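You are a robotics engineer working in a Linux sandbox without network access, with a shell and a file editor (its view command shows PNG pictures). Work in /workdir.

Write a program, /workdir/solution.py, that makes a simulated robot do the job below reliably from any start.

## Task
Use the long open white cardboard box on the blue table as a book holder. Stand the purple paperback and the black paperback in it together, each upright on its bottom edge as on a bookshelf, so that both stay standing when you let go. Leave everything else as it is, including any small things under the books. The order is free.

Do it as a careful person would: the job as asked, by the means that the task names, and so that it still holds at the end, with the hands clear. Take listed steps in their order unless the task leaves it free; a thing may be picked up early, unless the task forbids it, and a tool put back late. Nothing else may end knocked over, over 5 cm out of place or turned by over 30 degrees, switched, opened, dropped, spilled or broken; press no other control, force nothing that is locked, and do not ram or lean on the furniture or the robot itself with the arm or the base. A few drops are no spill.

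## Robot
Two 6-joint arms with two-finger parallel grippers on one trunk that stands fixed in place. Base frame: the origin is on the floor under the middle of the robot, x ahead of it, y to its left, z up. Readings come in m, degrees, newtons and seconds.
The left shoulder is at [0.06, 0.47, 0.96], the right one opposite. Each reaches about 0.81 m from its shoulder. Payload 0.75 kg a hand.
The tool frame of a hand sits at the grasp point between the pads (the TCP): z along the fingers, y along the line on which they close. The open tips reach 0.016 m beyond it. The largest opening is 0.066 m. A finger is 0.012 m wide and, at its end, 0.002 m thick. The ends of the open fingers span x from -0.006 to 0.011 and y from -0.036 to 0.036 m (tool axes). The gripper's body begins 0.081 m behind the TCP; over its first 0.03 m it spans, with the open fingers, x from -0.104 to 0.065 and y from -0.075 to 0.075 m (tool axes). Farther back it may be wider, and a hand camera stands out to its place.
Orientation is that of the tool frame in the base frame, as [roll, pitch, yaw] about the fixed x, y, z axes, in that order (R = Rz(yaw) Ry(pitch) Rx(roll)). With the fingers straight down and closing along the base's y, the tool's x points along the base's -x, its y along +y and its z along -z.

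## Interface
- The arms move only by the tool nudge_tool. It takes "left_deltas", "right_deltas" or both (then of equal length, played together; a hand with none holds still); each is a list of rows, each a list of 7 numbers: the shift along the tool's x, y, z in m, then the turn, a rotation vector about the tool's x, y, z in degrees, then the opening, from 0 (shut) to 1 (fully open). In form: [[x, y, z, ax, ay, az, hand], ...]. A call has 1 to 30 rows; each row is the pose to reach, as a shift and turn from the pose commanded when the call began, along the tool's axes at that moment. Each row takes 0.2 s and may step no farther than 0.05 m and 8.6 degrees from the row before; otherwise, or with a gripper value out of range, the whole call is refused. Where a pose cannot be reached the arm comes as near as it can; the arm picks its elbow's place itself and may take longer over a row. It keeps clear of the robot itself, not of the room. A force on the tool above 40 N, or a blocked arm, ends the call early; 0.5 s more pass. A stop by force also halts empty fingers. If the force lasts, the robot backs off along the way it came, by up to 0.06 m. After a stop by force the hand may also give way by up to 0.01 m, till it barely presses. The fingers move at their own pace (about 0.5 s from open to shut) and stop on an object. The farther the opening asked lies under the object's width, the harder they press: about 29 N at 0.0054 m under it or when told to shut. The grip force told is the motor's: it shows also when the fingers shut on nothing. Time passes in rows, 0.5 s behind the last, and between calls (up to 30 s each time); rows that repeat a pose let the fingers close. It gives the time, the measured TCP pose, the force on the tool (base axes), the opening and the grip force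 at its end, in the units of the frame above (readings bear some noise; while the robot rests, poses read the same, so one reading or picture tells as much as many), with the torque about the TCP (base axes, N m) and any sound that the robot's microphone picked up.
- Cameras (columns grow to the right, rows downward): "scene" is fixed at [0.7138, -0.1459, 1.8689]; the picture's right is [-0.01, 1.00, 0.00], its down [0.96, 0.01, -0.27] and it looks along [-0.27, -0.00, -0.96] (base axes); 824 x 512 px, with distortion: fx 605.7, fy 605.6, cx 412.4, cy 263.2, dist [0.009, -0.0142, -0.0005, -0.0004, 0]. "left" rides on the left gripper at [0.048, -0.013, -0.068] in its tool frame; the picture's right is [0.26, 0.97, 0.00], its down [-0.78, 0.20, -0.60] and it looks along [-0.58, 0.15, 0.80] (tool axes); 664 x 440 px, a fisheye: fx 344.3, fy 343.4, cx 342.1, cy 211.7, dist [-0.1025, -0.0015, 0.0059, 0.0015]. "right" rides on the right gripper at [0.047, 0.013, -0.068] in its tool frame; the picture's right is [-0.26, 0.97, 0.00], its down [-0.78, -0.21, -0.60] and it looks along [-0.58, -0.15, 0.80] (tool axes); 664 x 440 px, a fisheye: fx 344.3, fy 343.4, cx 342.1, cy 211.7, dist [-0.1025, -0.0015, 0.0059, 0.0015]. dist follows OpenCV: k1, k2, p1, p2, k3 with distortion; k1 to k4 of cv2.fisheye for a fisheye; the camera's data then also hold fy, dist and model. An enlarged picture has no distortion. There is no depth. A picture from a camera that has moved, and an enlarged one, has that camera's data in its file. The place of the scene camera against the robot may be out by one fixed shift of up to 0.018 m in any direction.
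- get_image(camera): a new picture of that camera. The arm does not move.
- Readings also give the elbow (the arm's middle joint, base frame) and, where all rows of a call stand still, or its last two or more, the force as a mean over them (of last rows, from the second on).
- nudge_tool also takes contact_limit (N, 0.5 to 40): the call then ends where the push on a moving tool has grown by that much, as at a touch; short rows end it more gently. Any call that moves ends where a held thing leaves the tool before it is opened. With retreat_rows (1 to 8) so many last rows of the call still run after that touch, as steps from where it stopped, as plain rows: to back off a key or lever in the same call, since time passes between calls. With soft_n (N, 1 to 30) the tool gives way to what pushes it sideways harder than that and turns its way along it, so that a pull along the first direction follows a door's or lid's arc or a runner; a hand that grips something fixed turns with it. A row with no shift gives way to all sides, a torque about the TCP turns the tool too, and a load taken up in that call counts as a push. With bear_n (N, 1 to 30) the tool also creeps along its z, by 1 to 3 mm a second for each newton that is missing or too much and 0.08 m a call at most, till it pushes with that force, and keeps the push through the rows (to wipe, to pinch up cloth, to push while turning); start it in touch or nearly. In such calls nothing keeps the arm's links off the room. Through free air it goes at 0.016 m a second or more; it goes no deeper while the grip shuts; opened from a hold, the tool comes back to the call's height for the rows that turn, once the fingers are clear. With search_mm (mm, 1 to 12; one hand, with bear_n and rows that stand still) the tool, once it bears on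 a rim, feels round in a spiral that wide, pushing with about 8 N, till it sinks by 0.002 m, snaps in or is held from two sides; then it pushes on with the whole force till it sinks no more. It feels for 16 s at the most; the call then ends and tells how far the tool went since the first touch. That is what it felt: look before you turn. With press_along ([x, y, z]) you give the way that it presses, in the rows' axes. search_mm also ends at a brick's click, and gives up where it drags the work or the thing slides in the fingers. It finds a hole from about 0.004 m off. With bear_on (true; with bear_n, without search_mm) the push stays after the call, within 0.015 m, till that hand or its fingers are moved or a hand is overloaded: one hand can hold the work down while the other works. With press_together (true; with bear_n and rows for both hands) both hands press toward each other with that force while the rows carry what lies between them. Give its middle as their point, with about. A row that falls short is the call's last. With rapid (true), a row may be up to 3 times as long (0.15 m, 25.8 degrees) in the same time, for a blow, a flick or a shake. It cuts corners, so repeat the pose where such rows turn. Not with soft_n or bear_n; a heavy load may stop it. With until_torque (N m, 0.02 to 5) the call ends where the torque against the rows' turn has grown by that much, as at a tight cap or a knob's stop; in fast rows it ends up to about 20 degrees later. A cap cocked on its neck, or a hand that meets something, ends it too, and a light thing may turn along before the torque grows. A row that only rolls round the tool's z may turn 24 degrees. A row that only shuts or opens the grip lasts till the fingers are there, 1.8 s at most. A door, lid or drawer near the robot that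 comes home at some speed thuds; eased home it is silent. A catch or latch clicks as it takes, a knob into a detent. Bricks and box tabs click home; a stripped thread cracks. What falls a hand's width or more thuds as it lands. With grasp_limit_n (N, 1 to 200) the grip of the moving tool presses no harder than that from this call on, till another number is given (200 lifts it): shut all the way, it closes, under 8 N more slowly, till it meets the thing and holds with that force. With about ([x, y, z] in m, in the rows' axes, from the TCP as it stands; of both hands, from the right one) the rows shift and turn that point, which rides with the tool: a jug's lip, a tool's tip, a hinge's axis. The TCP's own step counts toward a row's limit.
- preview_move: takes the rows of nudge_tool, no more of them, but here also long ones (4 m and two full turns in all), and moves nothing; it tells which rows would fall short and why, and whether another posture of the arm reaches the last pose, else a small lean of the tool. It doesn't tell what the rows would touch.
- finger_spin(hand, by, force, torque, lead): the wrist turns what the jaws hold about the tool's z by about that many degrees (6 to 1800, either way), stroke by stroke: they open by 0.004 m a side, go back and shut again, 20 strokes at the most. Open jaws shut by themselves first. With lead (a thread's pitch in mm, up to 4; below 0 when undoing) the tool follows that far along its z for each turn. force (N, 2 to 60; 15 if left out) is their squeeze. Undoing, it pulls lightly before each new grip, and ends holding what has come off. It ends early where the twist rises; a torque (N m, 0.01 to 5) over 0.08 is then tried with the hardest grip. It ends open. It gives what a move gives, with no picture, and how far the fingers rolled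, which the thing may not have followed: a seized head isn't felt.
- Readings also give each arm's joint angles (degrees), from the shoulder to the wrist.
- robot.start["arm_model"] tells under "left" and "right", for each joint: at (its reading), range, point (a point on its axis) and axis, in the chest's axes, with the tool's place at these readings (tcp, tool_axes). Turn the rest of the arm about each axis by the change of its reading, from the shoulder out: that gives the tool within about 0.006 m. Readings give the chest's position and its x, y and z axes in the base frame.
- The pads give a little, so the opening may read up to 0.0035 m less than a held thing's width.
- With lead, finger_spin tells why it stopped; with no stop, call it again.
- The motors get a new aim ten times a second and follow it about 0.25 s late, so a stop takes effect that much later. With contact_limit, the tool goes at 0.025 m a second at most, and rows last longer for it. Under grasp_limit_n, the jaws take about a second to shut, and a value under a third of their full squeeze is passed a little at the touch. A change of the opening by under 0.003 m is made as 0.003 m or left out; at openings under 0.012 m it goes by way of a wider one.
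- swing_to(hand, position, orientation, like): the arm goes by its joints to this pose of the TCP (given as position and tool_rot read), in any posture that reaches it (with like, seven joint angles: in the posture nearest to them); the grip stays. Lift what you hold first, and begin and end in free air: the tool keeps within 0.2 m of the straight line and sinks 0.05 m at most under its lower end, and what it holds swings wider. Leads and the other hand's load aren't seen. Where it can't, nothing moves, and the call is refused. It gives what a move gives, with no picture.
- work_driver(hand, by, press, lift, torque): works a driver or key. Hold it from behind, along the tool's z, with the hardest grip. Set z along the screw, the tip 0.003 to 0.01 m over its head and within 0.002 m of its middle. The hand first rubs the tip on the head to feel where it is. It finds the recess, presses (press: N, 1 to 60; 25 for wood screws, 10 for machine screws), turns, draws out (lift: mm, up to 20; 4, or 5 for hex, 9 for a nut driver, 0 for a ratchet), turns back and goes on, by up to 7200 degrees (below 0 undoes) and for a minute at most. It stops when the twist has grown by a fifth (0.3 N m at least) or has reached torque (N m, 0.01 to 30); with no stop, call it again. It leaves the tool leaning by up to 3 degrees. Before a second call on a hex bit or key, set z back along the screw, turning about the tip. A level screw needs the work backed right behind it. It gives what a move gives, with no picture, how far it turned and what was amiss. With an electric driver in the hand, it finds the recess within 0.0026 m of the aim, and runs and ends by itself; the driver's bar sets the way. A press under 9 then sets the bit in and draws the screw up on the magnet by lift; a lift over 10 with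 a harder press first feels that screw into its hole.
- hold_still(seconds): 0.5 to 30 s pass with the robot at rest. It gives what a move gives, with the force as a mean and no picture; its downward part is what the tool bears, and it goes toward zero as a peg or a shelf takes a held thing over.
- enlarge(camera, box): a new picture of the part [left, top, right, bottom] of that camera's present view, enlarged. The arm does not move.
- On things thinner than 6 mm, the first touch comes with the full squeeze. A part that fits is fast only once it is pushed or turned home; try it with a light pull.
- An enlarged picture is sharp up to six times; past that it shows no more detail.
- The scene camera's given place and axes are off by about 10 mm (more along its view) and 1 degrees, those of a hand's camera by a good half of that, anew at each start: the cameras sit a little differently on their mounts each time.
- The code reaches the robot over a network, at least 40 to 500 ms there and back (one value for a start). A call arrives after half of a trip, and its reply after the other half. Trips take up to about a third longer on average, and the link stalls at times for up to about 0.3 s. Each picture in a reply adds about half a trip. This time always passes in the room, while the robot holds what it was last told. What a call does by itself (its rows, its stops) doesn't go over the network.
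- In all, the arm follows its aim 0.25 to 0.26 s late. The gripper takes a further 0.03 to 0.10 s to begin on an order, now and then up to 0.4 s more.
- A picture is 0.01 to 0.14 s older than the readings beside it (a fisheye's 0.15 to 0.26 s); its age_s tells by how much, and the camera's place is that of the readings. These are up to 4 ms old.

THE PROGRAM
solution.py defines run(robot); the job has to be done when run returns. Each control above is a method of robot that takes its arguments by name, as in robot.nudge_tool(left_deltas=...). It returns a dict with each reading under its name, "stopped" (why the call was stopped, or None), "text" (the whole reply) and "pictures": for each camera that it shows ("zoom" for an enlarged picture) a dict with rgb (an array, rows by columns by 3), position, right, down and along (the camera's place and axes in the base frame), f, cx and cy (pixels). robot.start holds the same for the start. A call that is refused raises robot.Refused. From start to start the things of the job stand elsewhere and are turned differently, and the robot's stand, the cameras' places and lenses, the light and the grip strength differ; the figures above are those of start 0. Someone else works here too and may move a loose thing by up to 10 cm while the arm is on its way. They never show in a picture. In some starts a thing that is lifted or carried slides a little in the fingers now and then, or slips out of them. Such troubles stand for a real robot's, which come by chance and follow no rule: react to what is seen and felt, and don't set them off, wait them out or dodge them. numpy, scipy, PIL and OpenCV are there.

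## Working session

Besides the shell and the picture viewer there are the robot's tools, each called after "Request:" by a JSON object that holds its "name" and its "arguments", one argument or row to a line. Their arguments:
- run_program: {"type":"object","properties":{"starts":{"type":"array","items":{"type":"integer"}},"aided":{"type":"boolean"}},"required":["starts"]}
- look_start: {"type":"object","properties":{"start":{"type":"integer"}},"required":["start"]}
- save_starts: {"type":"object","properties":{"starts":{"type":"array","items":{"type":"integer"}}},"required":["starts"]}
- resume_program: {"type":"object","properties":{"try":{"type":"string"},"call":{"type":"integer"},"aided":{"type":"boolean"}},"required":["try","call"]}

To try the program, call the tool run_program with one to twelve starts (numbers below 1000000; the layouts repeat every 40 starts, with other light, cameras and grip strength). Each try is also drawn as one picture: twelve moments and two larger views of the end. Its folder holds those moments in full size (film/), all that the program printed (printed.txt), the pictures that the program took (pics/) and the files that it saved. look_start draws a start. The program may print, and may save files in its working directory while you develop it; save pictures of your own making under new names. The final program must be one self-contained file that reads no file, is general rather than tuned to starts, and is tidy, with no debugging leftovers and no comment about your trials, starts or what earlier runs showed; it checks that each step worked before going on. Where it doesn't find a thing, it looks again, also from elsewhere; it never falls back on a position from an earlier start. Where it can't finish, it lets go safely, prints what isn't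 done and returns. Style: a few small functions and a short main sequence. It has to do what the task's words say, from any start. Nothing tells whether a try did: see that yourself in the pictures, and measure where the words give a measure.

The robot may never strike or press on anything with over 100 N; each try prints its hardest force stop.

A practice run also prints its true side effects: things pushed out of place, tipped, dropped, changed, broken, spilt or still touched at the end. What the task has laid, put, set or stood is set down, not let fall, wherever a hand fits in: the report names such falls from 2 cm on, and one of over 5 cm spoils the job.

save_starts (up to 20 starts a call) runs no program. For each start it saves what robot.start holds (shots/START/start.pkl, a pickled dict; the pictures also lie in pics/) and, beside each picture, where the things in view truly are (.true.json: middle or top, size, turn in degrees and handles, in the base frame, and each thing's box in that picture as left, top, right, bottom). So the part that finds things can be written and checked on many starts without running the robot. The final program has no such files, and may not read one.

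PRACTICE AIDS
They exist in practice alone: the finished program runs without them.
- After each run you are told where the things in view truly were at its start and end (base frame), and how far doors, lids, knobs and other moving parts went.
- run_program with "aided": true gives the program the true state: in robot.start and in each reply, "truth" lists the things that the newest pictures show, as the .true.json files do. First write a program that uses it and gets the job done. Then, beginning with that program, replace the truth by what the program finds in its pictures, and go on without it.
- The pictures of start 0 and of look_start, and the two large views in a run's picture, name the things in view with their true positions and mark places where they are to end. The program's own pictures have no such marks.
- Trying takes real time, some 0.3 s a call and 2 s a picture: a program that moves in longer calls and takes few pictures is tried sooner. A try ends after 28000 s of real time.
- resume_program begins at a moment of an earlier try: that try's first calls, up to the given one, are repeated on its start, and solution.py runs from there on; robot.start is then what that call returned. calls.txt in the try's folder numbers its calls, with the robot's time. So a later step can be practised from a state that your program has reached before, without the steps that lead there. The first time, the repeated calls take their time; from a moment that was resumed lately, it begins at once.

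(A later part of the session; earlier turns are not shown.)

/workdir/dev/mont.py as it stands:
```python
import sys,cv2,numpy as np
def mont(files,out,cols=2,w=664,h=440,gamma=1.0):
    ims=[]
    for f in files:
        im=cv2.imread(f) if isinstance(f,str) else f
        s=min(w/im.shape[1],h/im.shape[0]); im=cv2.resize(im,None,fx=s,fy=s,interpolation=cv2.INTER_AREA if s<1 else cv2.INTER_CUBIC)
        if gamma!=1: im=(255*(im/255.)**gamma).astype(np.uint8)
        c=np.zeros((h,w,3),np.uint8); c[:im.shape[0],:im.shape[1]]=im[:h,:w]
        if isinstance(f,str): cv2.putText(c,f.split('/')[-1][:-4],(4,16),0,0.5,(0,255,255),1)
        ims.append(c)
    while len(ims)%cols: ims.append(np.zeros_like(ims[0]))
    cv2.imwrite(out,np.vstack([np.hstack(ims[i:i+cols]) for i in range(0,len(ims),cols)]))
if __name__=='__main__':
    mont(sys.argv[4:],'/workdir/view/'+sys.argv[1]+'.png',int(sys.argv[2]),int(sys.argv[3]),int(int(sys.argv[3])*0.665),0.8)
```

View /workdir/view/a.png

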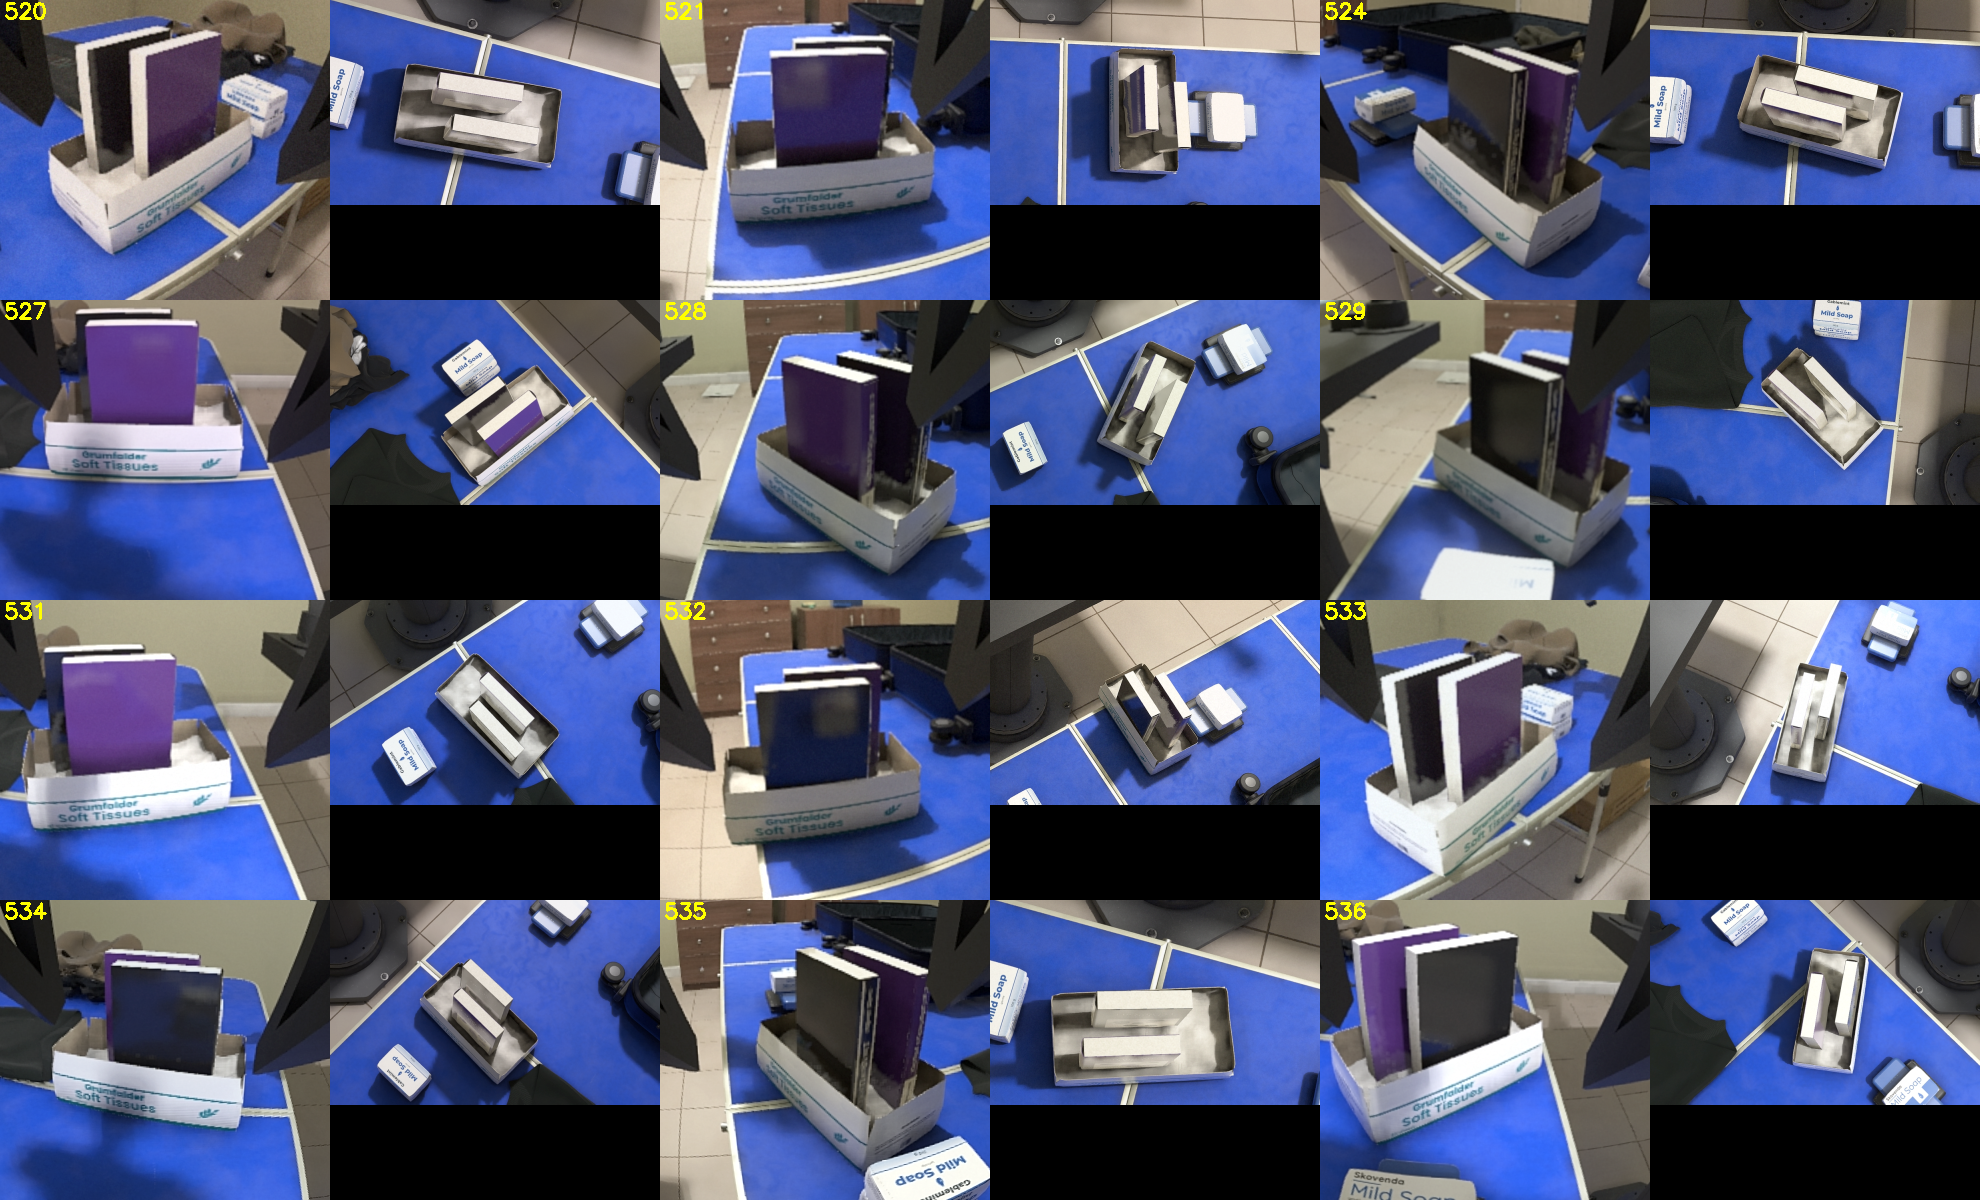

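View /workdir/runs/049_start527/film.png

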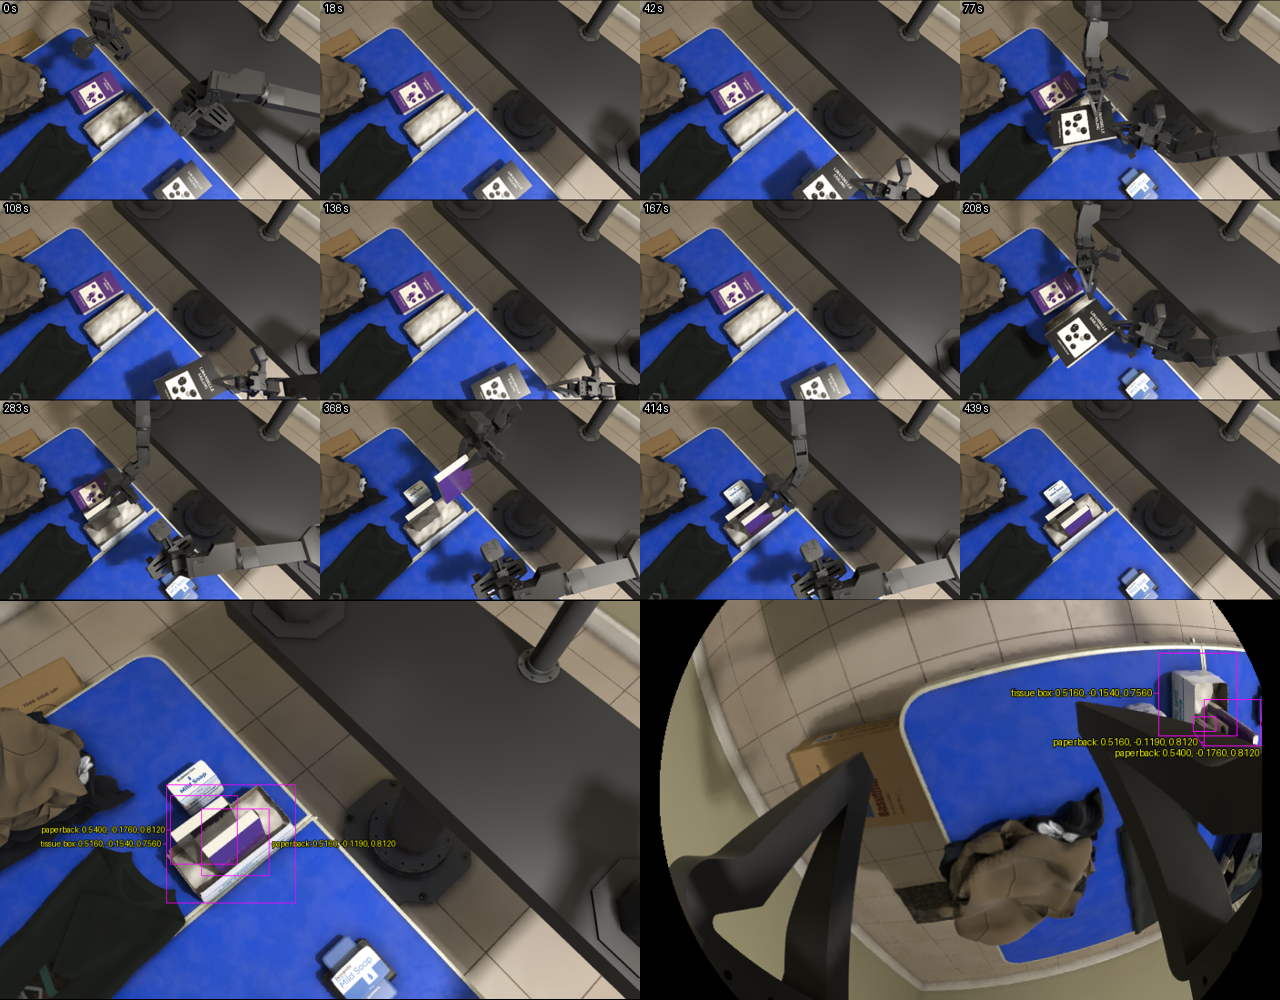

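```bash
cd /workdir; sed -n 1,62p runs/049_start527/calls.txt | cut -c1-130; ls runs/049_start527/pics/*.png | head -30 | xargs -n1 basename | tr '\n' ' '; echo; ls runs/048_start537/pics/*.png | xargs -n1 basename | tr '\n' ' '; echo; ls runs/048_start522/pics/*.png | xargs -n1 basename | tr '\n' ' '
```

```text
1 1.3 s swing_to
2 2.6 s swing_to
3 3.9 s swing_to
4 4.1 s get_image
5 6.1 s swing_to
6 7.5 s swing_to
7 7.6 s get_image
8 8.3 s get_image
9 8.6 s get_image
10 10.8 s get_image
11 12.7 s get_image
12 16.6 s swing_to
13 18.2 s swing_to
14 19.7 s swing_to
15 21.2 s swing_to
16 21.4 s get_image
17 24.9 s swing_to
18 26.2 s swing_to
19 27.6 s nudge_tool
20 27.8 s get_image
21 30.9 s nudge_tool
22 31.0 s get_image
23 33.5 s nudge_tool
24 33.7 s get_image
25 35.4 s nudge_tool
26 36.2 s nudge_tool
27 37.1 s nudge_tool
28 37.2 s get_image
29 39.9 s nudge_tool
30 42.4 s nudge_tool
31 43.8 s swing_to
32 44.7 s nudge_tool
33 45.5 s nudge_tool
34 46.4 s nudge_tool
35 47.6 s swing_to
36 48.8 s swing_to
37 50.0 s swing_to
38 50.2 s get_image
39 54.4 s swing_to
40 55.7 s swing_to
41 57.1 s swing_to
42 58.3 s nudge_tool
43 59.4 s nudge_tool
44 59.5 s get_image
45 63.0 s nudge_tool
46 63.9 s nudge_tool
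47 64.7 s nudge_tool
48 64.8 s get_image
49 67.8 s nudge_tool
50 69.1 s nudge_tool
51 70.1 s nudge_tool
52 70.3 s get_image
53 72.2 s nudge_tool
54 72.4 s get_image
55 74.4 s nudge_tool
56 76.8 s nudge_tool
57 79.2 s nudge_tool
58 80.2 s nudge_tool
59 81.9 s nudge_tool
60 83.3 s nudge_tool
61 84.8 s swing_to
62 86.2 s swing_to
000_left.png 000_right.png 000_scene.png 004_left.png 008_right.png 009_scene.png 010_scene.png 011_scene.png 012_scene.png 018_left.png 023_left.png 026_left.png 028_left.png 033_left.png 045_right.png 052_right.png 058_right.png 063_right.png 065_right.png 080_zoom.png 084_scene.png 100_zoom.png 122_scene.png 123_scene.png 124_scene.png 132_left.png 137_left.png 141_left.png 145_left.png 149_left.png 
000_left.png 000_right.png 000_scene.png 004_left.png 007_right.png 008_scene.png 009_scene.png 010_scene.png 011_scene.png 018_right.png 024_right.png 028_right.png 033_right.png 035_right.png 050_scene.png 051_scene.png 052_scene.png 059_right.png 065_right.png 069_right.png 071_right.png 093_scene.png 096_zoom.png 097_left.png 108_left.png 109_zoom.png 113_left.png 114_zoom.png 117_left.png 119_zoom.png 121_left.png 122_zoom.png 127_left.png 128_zoom.png 134_left.png 135_zoom.png 142_scene.png 143_zoom.png 144_scene.png 149_left.png 155_left.png 158_left.png 161_left.png 175_right.png 182_right.png 184_right.png 186_right.png 191_right.png 195_right.png 214_scene.png 215_zoom.png 218_zoom.png 219_left.png 229_left.png 230_zoom.png 234_left.png 235_zoom.png 240_left.png 241_zoom.png 243_left.png 244_zoom.png 247_left.png 248_zoom.png 253_left.png 254_zoom.png 259_left.png 260_zoom.png 267_scene.png 268_zoom.png 
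000_left.png 000_right.png 000_scene.png 003_left.png 007_right.png 008_scene.png 009_scene.png 010_scene.png 011_scene.png 020_left.png 026_left.png 030_left.png 032_left.png 038_scene.png 043_zoom.png 044_right.png 056_right.png 057_zoom.png 060_right.png 061_zoom.png 064_right.png 065_zoom.png 068_right.png 069_zoom.png 075_right.png 076_zoom.png 083_right.png 084_zoom.png 101_scene.png 102_zoom.png 103_scene.png 109_right.png 115_right.png 117_right.png 119_right.png 131_left.png 139_left.png 142_left.png 145_left.png 149_left.png 163_scene.png 164_zoom.png 168_zoom.png 169_right.png 176_right.png 177_zoom.png 181_right.png 182_zoom.png 186_right.png 187_zoom.png 189_right.png 190_zoom.png 195_right.png 196_zoom.png 202_right.png 203_zoom.png 210_scene.png 211_zoom.png 
```

```bash
cd /workdir; cat dev/p5_job.py
```

```text
# ---------------------------------------------------------------- looking

class Overhead:
    """The fixed camera above the table."""

    def __init__(self, robot):
        self.robot, self.whole = robot, View(robot.get_image(camera="scene")["pictures"]["scene"])
        self.correction = pose()
        self.correction[:3, :3] = levelling(self.whole)

    def view(self, points=None):
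        """A new picture: the whole scene, or enlarged round the given points."""
        if points is None:
            view = View(self.robot.get_image(camera="scene")["pictures"]["scene"])
        else:
            pixels, size = self.whole.pixels(points), self.whole.rgb.shape[1::-1]
            box = np.clip([pixels.min(0) - 35, pixels.max(0) + 35], 0, size).astype(int)
            view = View(self.robot.enlarge(camera="scene", box=box.ravel().tolist())["pictures"]["zoom"])
        view.camera[:3, :3] = self.correction[:3, :3] @ view.camera[:3, :3]
        view.camera[:3, 3] += self.correction[:3, 3]
        return view


ON_TABLE = doubt_of((0.008, 0.008, 0.012), (0.3, 0.3, 3))
FILLINGS = {"box": lambda blue, purple, bright: (1 - blue) * (1 - purple) * (0.5 + 0.5 * bright),
            "purple": lambda blue, purple, bright: 0.4 * (1 - blue) + purple,
            "black": lambda blue, purple, bright: (1 - blue) * (1 - purple)}


def candidates(view, name, size, height):
    image, covered = table_map(view, height)
    return rectangles(image, covered, size, FILLINGS[name](*colours(image)))


def find_box(view, last=None, standing=()):
    """The box with these books in it, or None; once it is known, only near to where it was and turned much alike."""
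    places = candidates(view, "box", BOX, TABLE + BOX[2] / 2)
    guesses = [(pose((x, y, TABLE), (0, 0, angle)), merit) for merit, x, y, angle in places]
    if last is not None:
        near = [(frame(guess[:3, 3], UP, guess[:3, 0] * (guess[:3, 0] @ last[:3, 0])), 0) for guess, _ in guesses
                if apart(guess, last)[0] < 0.15]
        guesses = [(last, 0.1), *near]
    fits = [(fit_box(view, guess, ON_TABLE, [place(guess @ book, BOOK_CORNERS) for book in standing], 500), merit)
            for guess, merit in guesses[:4]]
    box, _ = max(fits, key=lambda found: found[0].share + 0.3 * found[1], default=(None, 0))
    return frame(box.pose[:3, 3], UP, box.pose[:3, 0]) if box and box.share > 0.4 else None


def find_book(view, name, others):
    """A book that lies cover up anywhere but where the other things are, or None.

    Where glare hides the picture on its cover, its top edge is taken to be the one toward the robot.
    """
    places = [p for p in candidates(view, name, BOOK, TABLE + 0.08)
              if all(np.hypot(*(other[:2, 3] - p[1:3])) > 0.09 for other in others)][:3]
    fits = [(fit(view, BOOK_SHAPE, pose((x, y, TABLE + 0.08), (0, 0, angle + flip)), ON_TABLE, 1.0, 200), merit)
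            for merit, x, y, angle in places for flip in (0, 180)]
    book, _ = max(fits, key=lambda found: found[0].share + found[1] + 0.07 * found[0].pose[0, 0], default=(None, 0))
    return frame(book.pose[:3, 3], UP, book.pose[:3, 0]) if book and book.share > 0.35 else None


def see_close(arm, name, guess, along, across, turn):
    """A book's pose as the arm's own camera sees it; the guess may be out by so many m and degrees.

    Its long edges would fit as well if it had been pushed along itself, so a second fit searches that way.
    """
    view = arm.view()
    book = fit_close(view, name, guess, doubt_of((along, across, across), turn), 500 + int(1.5e5 * across))
    rival = fit_close(view, name, book.pose, doubt_of((0.04, across, across), turn), 1000)
    ahead, aside, _ = np.abs((inv(book.pose) @ rival.pose)[:3, 3])
    if book.share < 0.62 or (rival.share > book.share + 0.025 and ahead > 0.012 + aside / 2):
        raise Trouble(f"the {arm.side} hand's camera does not show the {name} book where it should be")
    if book.pose[2, 3] < TABLE + 0.04:
        raise Trouble(f"the {name} book lies too low to get a finger under it")
    return book.pose


class Watch:
    """Two views of the box and what goes into it: from above, and from the side by the free hand."""

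    MISMATCH = doubt_of((0.002, 0.007, 0.007), 0.4)

    def __init__(self, overhead, arm, box, standing):
        self.overhead, self.arm = overhead, arm
        self.region = place(box, block((-0.2, -0.08, 0), (0.2, 0.08, 0.38)))
        self.books = [place(box @ book, BOOK_CORNERS) for book in standing]
        doubt = doubt_of((0.004, 0.004, 0.002), (0.2, 0.2, 1.5))
        above = fit_box(overhead.view(self.region), box, doubt, self.books + arm.parts(), 300)
        self.box, view = frame(above.pose[:3, 3], UP, above.pose[:3, 0]), arm.view()
        beside = fit_box(view, self.box, doubt_of(0.02, 3), self.books, 2500)
        if above.share < 0.45 or beside.share < 0.5 or apart(box, self.box)[0] > 0.008:
            raise Trouble("the box is not where it was")
        self.camera, self.box_seen = self.box @ inv(beside.pose) @ view.camera, beside.pose

    def see(self, guess, shift, turn, hold=None):
        """The pose of a book over or in the box; hold is the tool in its frame while it is held."""
        side, top = self.arm.view(), self.overhead.view(self.region)
        self.check_box(side, guess)
        side.camera, doubt = self.camera, doubt_of(shift, turn)

        def hiding(book):
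            hand = [] if hold is None else hand_parts(book @ hold, BOOK[2])
            return [*self.books, place(self.box, BOX_CORNERS), *hand]

        def both(start, doubt):
            shape = unhidden(side, BOOK_SHAPE, start, hiding(start))
            beside = fit(side, shape, start, doubt, 1.5, 500 + int(1e5 * shift))
            return beside, fit_upright(top, beside.pose, beside.doubt + self.MISMATCH, hiding(beside.pose))

        def merit(fits):
            """Pads let a book slide along its covers but not across them, so a fit that lies aside counts less."""
            aside = (inv(guess) @ fits[1].pose)[2, 3]
            return fits[0].share + fits[1].share - 0.02 * (aside / shift) ** 2

        hint = fit_upright(top, guess, doubt, hiding(guess))
        beside, above = max(both(guess, doubt), both(hint.pose, hint.doubt + self.MISMATCH + doubt / 4), key=merit)
        if beside.share < (0.62 if 0 < above.share < 0.25 else 0.5):
            raise Trouble("the book is not to be seen at the box")
        if above.share < 0.3:
            return beside.pose
        self.camera = pose(above.pose[:3, 3] - beside.pose[:3, 3]) @ self.camera
        return above.pose

    def check_box(self, side, book):
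        """The box has to show in the side view just where it first did."""
        as_seen = self.box_seen @ inv(self.box)
        parts = [place(as_seen, part) for part in [*self.books, place(book, BOOK_CORNERS)]]
        if fit_box(side, self.box_seen, doubt_of(0.0015, 0.3), parts, 30).share < 0.4:
            raise Trouble("the box has moved")


def lean(book):
    """By how many degrees an upright book leans toward one of its covers."""
    return abs(np.degrees(np.arcsin(book[2, 2])))


def tilt(book):
    """By how many degrees a book is off upright, whichever way."""
    return np.degrees(np.arctan2(np.hypot(*book[:2, 0]), -book[2, 0]))


# ---------------------------------------------------------------- the steps

# The looks on the way to a grip: the station, and how far out the book may then be (along, across, turn).
APPROACH = [(1, 0.013, 0.013, 3), (2, 0.005, 0.008, 1.5), (3, 0.005, 0.007, 1.2), *2 * [(3, 0.003, 0.004, 1)]]


class Job:
    """What is known of the table, and the steps that change it."""

    def __init__(self, robot):
        readings = dict(robot.start)
        self.robot, self.arms = robot, [Arm(robot, side, readings) for side in ("left", "right")]
        self.overhead, self.box = None, None
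        self.lying, self.standing, self.stacks, self.steps = {}, {}, {}, collections.Counter()

    def other(self, arm):
        return self.arms[arm is self.arms[0]]

    def holders(self):
        return [arm for arm in self.arms if arm.load]

    def wanted(self):
        """The books that are not in the box and have not been given up."""
        return [name for name in NAMES if name not in self.standing and self.steps[name] < STEPS_PER_BOOK]

    def slots(self):
        return slots_beside(*(book[:2, 3] for book in self.standing.values()))

    def solids(self):
        """The box and the books in it, with a margin round them."""
        books = [place(self.box @ book, BOOK_CORNERS * 1.5) for book in self.standing.values()]
        return [place(self.box, BOX_CORNERS * 1.15), *books]

    def travel(self, arm, stations, like=None):
        """Swing an arm to the first station, clear of the other arm and the standing books."""
        books = [place(self.box @ book, filled([BOOK_CORNERS])) for book in self.standing.values()]
        arm.travel(stations, np.vstack([self.other(arm).points(self.other(arm).joints)[0], *books]), like)

    def park(self, arm):
        """Bring a hand to its own side, out of the overhead view; a held book lies level there."""
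        empty = frame((0.3, 0.56 * arm.sign, 1.12), -UP, (-1, 0, 0))
        self.travel(arm, [carrying(arm, (0.52, 0.38 * arm.sign, 1.03)) if arm.load else empty])

    def search(self, find):
        """Look for a thing from above, then again, then with the camera of each free hand."""
        for arm in [None, None, *(arm for arm in self.arms if not arm.load)]:
            if arm:
                lookout = frame((0.42, 0.2 * arm.sign, 1.25), (0.3, -0.2 * arm.sign, -1), (0, -1, 0))
                self.travel(arm, [lookout @ inv(arm.camera)])
            found = find(arm.view() if arm else self.overhead.view())
            if arm:
                self.park(arm)
            if found is not None:
                break
        return found

    def survey(self):
        """With both hands out of the way, find the box and, unless one is held, the books."""
        for arm in sorted(self.arms, key=lambda arm: arm.load is not None):
            self.park(arm)
            if arm.camera is None:
                arm.calibrate()
        self.overhead = self.overhead or Overhead(self.robot)
        box = self.search(lambda view: find_box(view, self.box, self.standing.values()))
        if box is None:
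            raise Trouble("the box is not to be seen")
        self.overhead.correction[2, 3] += TABLE - box[2, 3]
        self.box = raised(box, TABLE - box[2, 3])
        if self.standing:
            self.check_standing()
        if not self.holders():
            self.find_books()

    def find_books(self):
        self.lying = {}
        for name in self.wanted():
            book = self.search(lambda view: find_book(view, name, [self.box, *self.lying.values()]))
            if book is None:
                print(f"The {name} book is not to be seen.")
                self.steps[name] += 3
            else:
                self.lying[name] = book

    def check_standing(self):
        """Keep as standing only the books whose tops still show where they were left."""
        books = {name: self.box @ book for name, book in self.standing.items()}
        view = self.overhead.view(place(self.box, BOX_CORNERS * (1, 1, 2.6)))
        for name, book in books.items():
            parts = [place(self.box, BOX_CORNERS), *(place(b, BOOK_CORNERS) for b in books.values() if b is not book)]
            seen = fit_upright(view, book, doubt_of((0.003, 0.008, 0.004), (2, 0.3, 0.3)), parts)
            if seen.share < 0.3:
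                del self.standing[name]

    def plan(self):
        """The next book and the way to bring it into the box."""
        takes = {name: list(ways_to_take(self.arms, book, self.solids())) for name, book in self.lying.items()}
        held = {arm.load: [Move(0, np.zeros(6), arm, arm.slant, None)] for arm in self.holders()}
        takes.update(held)
        if len(takes) == 2:
            orders = [order for order in itertools.permutations(takes) if order[1] not in held]
            return first_of_two(self.arms, self.box, takes, orders)
        name, = takes
        return name, best_plan(takes[name], ways_to_stand(self.arms, self.box, self.slots()))

    def advance(self):
        """Take the next step: fetch a book, or stand the one that is held."""
        if not self.lying:
            return
        name, plan = self.plan()
        self.steps[name] += 1
        if plan.cost > 8:
            for arm in self.holders():
                self.lay_down(arm)
            raise Trouble(f"the {name} book or the box is out of reach")
        if plan.stand.arm.load:
            self.stand(plan.stand)
            return
        if not self.holders():
            self.take(name, plan.take)
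        if plan.stand.arm is not plan.take.arm:
            self.hand_over(plan.take.arm, plan.stand)

    def grasp(self, name, book, move):
        """Find a level book with the hand's camera and shut the fingers on its top corner."""
        arm, hold = move.arm, grip(move.arm, move.slant)
        like = arm.posture(taking_stations(book, hold), move.joints)[1]
        self.travel(arm, [overlooking(book, hold)], like)
        book = see_close(arm, name, book, 0.025, 0.025, 4)
        self.travel(arm, taking_stations(book, hold), like)
        for station, *doubt in APPROACH:
            tool = taking_stations(book, hold)[station]
            if apart(arm.tool, tool)[0] < 0.005:
                break
            arm.go(tool, 0.015, 3)
            if arm.width < FULL_OPENING - 0.0015:
                raise Trouble(f"a finger of the {arm.side} hand presses on something")
            book = see_close(arm, name, book, *doubt)
        if apart(arm.tool, taking_stations(book, hold)[3])[0] > 0.02:
            raise Trouble(f"the {arm.side} hand does not get round the {name} book")
        arm.load, arm.slant, arm.held, arm.since = name, move.slant, inv(hold), arm.readings["time_s"]
        arm.set_fingers(0.0, 5)
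        arm.check_grip()

    def take(self, name, move):
        """Grasp a lying book and lift it."""
        self.stacks[name] = self.lying[name][:3, 3]
        self.grasp(name, self.lying[name], move)
        move.arm.go(raised(move.arm.tool, 0.17), tries=1)
        move.arm.check_grip()

    def hand_over(self, giver, move):
        """Hold the book level between the arms, where the other hand takes its second top corner."""
        book, retreat = pose((0.55, 0, 1.03)), 0.12
        tool = book @ inv(giver.held)
        self.travel(giver, [tool, backed(tool, retreat)])
        giver.go(tool, tries=3)
        self.grasp(giver.load, book, move)
        giver.let_go(retreat)
        move.arm.check_grip()
        self.park(giver)

    def stand(self, move):
        """Bring the held book over its place, lower it till it rests, let go and see that it stands."""
        arm, watcher, name, hold = move.arm, self.other(move.arm), move.arm.load, grip(move.arm, move.slant)
        goal, standing = standing_at(self.box, *move.slot, arm), list(self.standing.values())
        self.travel(watcher, [viewpoint(watcher, arm, goal, [self.box @ book for book in standing])])
        watch = Watch(self.overhead, watcher, self.box, standing)
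        self.box = watch.box
        goal = standing_at(self.box, *move.slot, arm)
        self.travel(arm, placing_stations(goal, hold))
        arm.go(placing_stations(goal, hold)[1], tries=1)
        book = lower_in(arm, watch, goal, hold)
        self.standing[name] = inv(self.box) @ book
        arm.let_go()
        arm.go(placing_stations(goal, inv(arm.held))[-1], tries=1)
        self.standing[name] = inv(self.box) @ watch.see(book, 0.008, 2.5)

    def draw_back(self):
        """After a step that failed: keep a book that is still held, and get both hands up and clear."""
        for arm in self.holders():
            with arm.regardless():
                arm.set_fingers(0.0, 2)
        holder = min((arm for arm in self.holders() if arm.grips()), key=lambda arm: arm.since, default=None)
        for arm in sorted(self.arms, key=lambda arm: arm is holder):
            with arm.regardless():
                if arm is not holder and (arm.load or arm.tool[2, 3] < 1.08):
                    arm.let_go()
                arm.rise()
        if holder:
            with holder.regardless():
                self.check_hold(holder)

    def see_held(self, arm, slants):
        """The fit of a level book, held at about one of these slants, in the overhead view."""
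        view = self.overhead.view(place(arm.tool, block((-0.17, 0, -0.17), (0.17, 0, 0.17))))
        hand, doubt = hand_parts(arm.tool, arm.width), doubt_of(0.02, 4)
        guesses = [arm.tool @ inv(grip(arm, slant)) for slant in slants]
        return max((fit(view, unhidden(view, BOOK_SHAPE, guess, hand), guess, doubt, 1.5, 600) for guess in guesses),
                   key=lambda book: book.share)

    def check_hold(self, arm):
        """Show a held book to the overhead camera, and allow for how far it has turned between the pads."""
        self.park(self.other(arm))
        self.travel(arm, [carrying(arm, (0.55, 0.05 * arm.sign, 1.03))])
        book = self.see_held(arm, range(-30, 190, 15))
        slant = -arm.sign * heading(arm.tool[:3, 2] @ book.pose[:3, :3])
        if book.share > 0.5 and abs(slant - arm.slant) > 8:
            arm.slant = slant
        arm.held = inv(grip(arm, arm.slant))

    def lay_down(self, arm):
        """Lay a held book gently where a book was taken from or, if that is out of reach, across the empty box."""
        places = [self.stacks[name] for name in (arm.load, *self.standing)]
        if not self.standing:
            places.append(self.box[:3, 3] + (BOX[2] + BOOK[2] / 2) * UP)
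        ways = [(spot, laying_stations(pose(spot, (0, 0, angle)), grip(arm, arm.slant)))
                for spot in places for angle in sorted(range(-120, 121, 15), key=abs)]
        spot, stations = min(ways, key=lambda way: max(1, arm.posture(way[1])[0]) + blocked(way[1], self.solids()) / 2)
        self.travel(arm, stations)
        arm.go(stations[1])
        book = self.see_held(arm, [arm.slant])
        if book.share > 0.5:
            arm.go(pose((spot - book.pose[:3, 3]) * (1, 1, 0)) @ arm.tool)
        arm.put_away()

    def finish(self):
        """Let go of what is still held, where it is if need be, take the hands away and say how the job stands."""
        for arm in self.holders():
            with arm.regardless():
                self.lay_down(arm)
        for arm in self.arms:
            with arm.regardless():
                if arm.load:
                    arm.put_away()
                self.park(arm)
        for name in NAMES:
            if name in self.standing and tilt(self.standing[name]) < 5:
                print(f"The {name} book stands in the box.")
            else:
                print(f"Not done: the {name} book does not stand upright in the box.")


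def lower_in(arm, watch, goal, hold):
    """Steer the held book, by what the watch sees, until it rests upright at its goal."""
    def measure(shift=0.008, turn=2.5):
        arm.check_grip()
        book = watch.see(arm.tool @ arm.held, shift, turn, hold)
        arm.held = inv(arm.tool) @ book
        return book

    def steer(target, near, tries):
        for _ in range(tries):
            arm.go(target @ inv(arm.held), 0.015, 3)
            off = inv(target) @ measure()
            if np.all(np.abs(off[:3, 3]) < near) and np.linalg.norm(turn_of(off)) < 2.5:
                return
        if np.any(np.abs(off[:3, 3]) > 2 * np.array(near)):
            raise Trouble("the book cannot be brought over its place")

    measure(0.02, 4)
    short, over = (station @ inv(hold) for station in placing_stations(goal, hold)[1:3])
    steer(short, (0.02, 0.02, 0.01), 3)
    steer(over, (0.012, 0.007, 0.005), 4)
    arm.lower(4.4)
    book = measure()
    for force, most_gap, most_tilt in ((3, 0.014, 4.5), (4, 0.02, 6), (5, 0.03, 12)):
        if lean(book) > 2 or tilt(book) > 3 or np.any(np.abs((inv(goal) @ book)[1:3, 3]) > (0.012, 0.005)):
            steer(raised(goal, max(book[2, 3] - goal[2, 3] + 0.005, 0.022)), (0.02, 0.012, 0.005), 2)
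        arm.set_down(force)
        book = measure()
        if book[2, 3] - goal[2, 3] < most_gap and lean(book) < 3.5 and tilt(book) < most_tilt:
            return book
    raise Trouble("the book does not come to rest upright on the box's floor")


def run(robot):
    warnings.simplefilter("ignore")
    job = Job(robot)
    for _ in range(ROUNDS):
        try:
            job.survey()
            if not job.wanted() or any(arm.load not in job.wanted() for arm in job.holders()):
                break
            job.advance()
        except (Trouble, robot.Refused) as trouble:
            print(f"Trouble: {trouble}.")
            job.draw_back()
            if sum(arm.stops for arm in job.arms) > MOST_STOPS:
                break
    job.finish()
```

```bash
cd /workdir; python3 - <<'E'
import sys,glob,cv2,numpy as np
sys.path.insert(0,'dev')
from mont import mont
a='runs/049_start527/pics/'; b='runs/048_start537/pics/'; c='runs/048_start522/pics/'
mont([a+'052_right.png',a+'063_right.png',a+'065_right.png',a+'080_zoom.png',a+'100_zoom.png',a+'122_scene.png',b+'028_right.png',b+'033_right.png',b+'035_right.png',c+'068_right.png',c+'075_right.png',c+'083_right.png'],'/workdir/view/a.png',3,600,398,0.85)
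E
```

```text
(no output)
```

View /workdir/view/a.png

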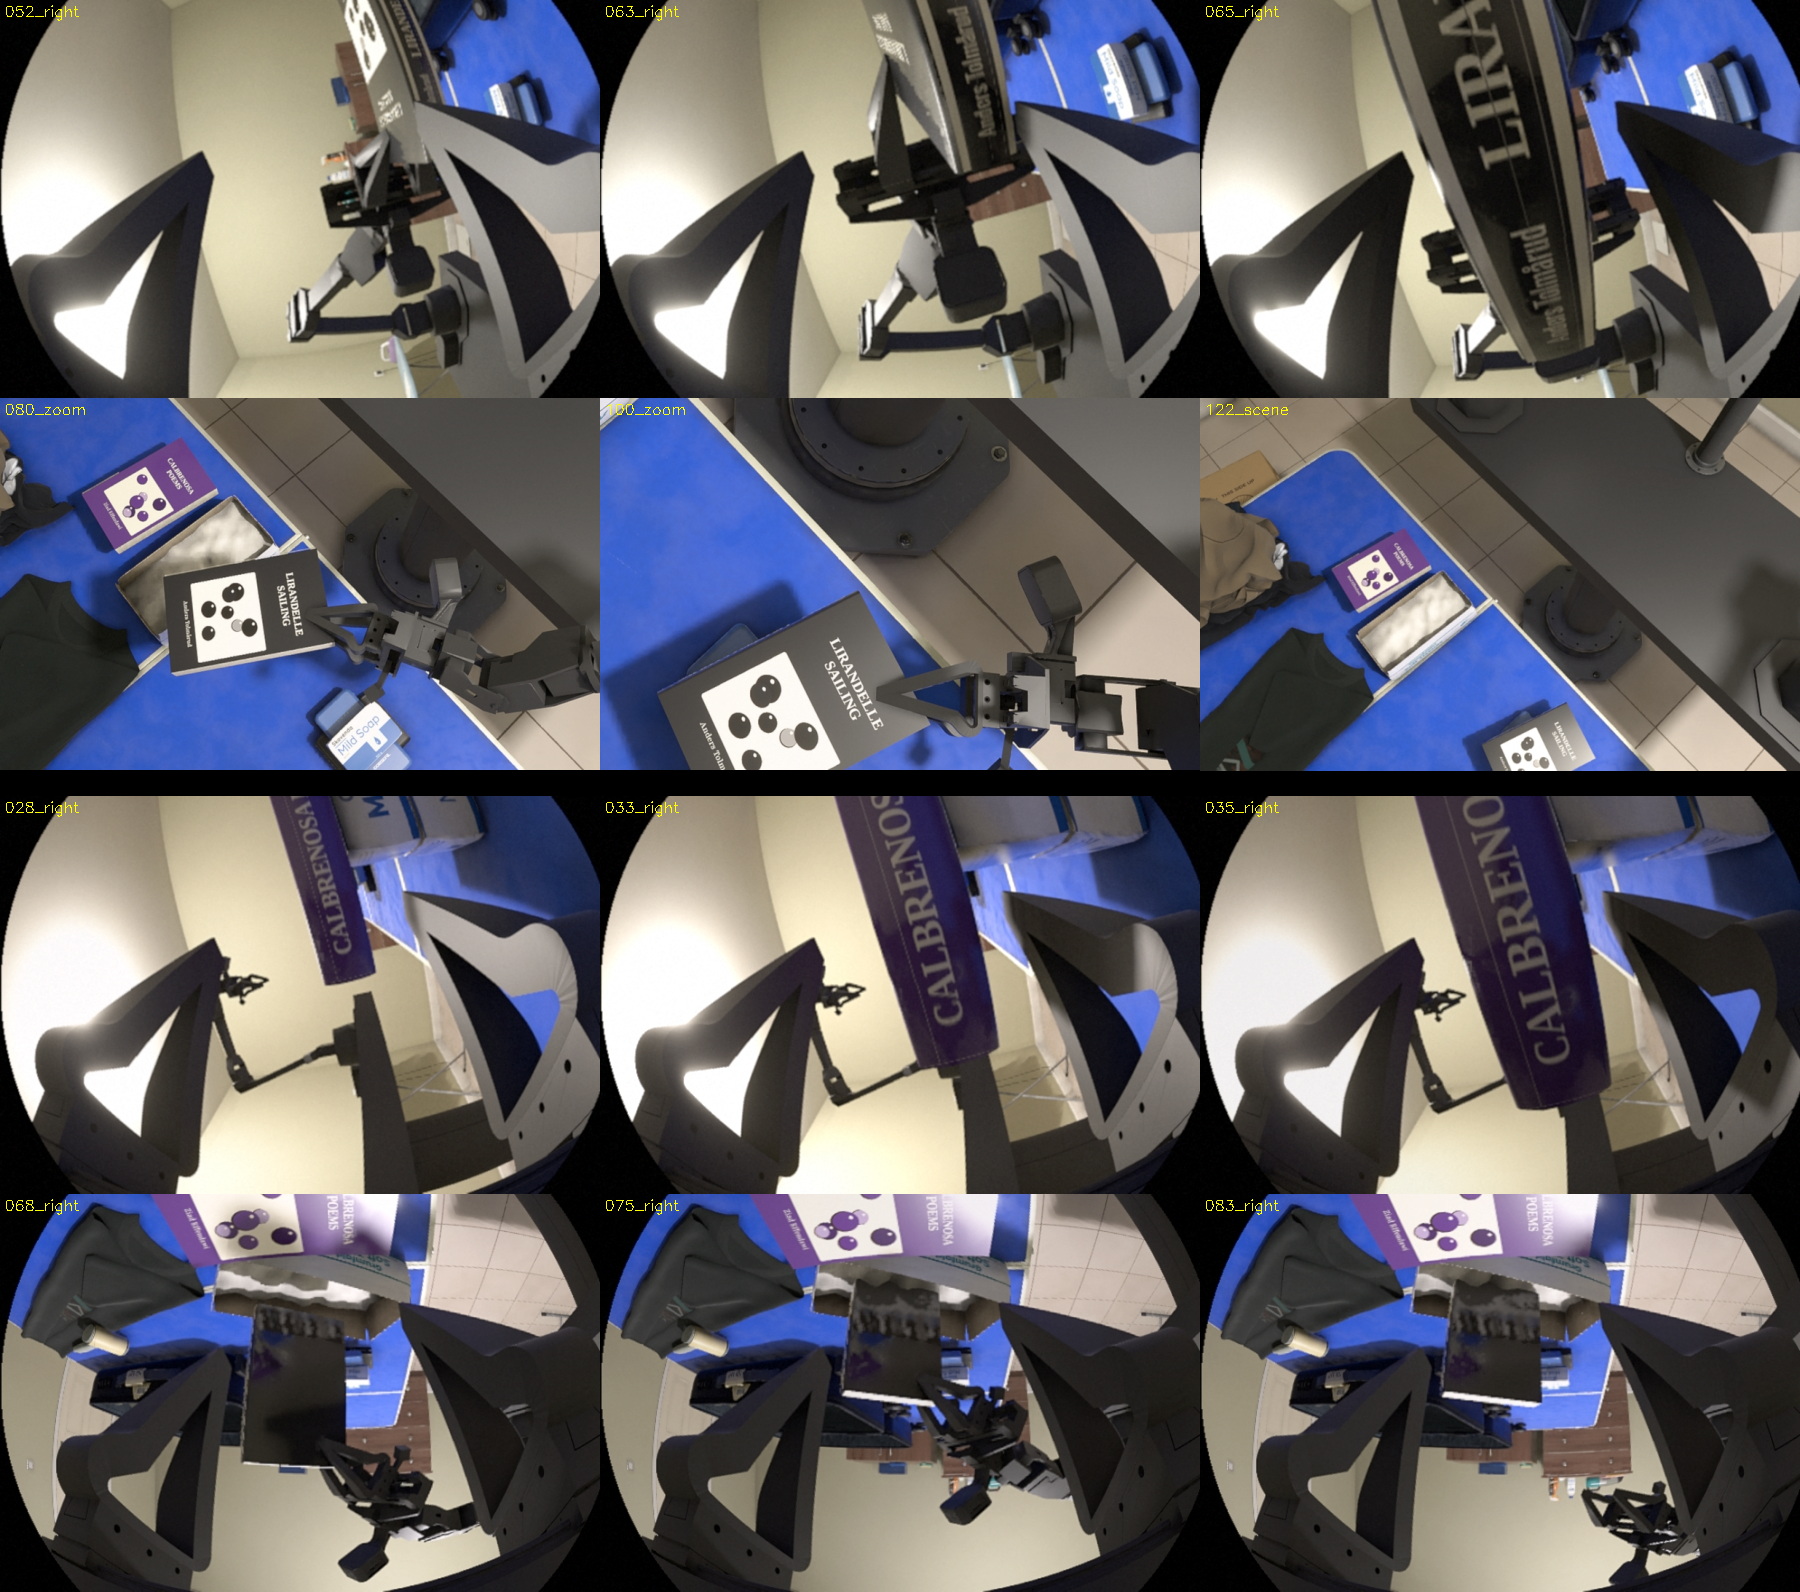

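```bash
cd /workdir; cmp solution.py dev/final_048.py && cmp solution.py runs/049_start527/solution.py && echo identical; grep -n -i -E "open\(|pickle|truth|imwrite|imread|\.save|debug|TODO|trace|sleep" solution.py; grep -n -E "^import|^from" solution.py; grep -n "print(" solution.py; python3 -m py_compile solution.py && echo compiles
```

```text
identical
10:import collections
11:import contextlib
12:import functools
13:import itertools
14:import warnings
16:import cv2
17:import numpy as np
18:from scipy.ndimage import distance_transform_edt, map_coordinates
19:from scipy.spatial import Delaunay, cKDTree
20:from scipy.spatial.transform import Rotation
1081:                print(f"The {name} book is not to be seen.")
1240:                print(f"The {name} book stands in the box.")
1242:                print(f"Not done: the {name} book does not stand upright in the box.")
1288:            print(f"Trouble: {trouble}.")
compiles
```

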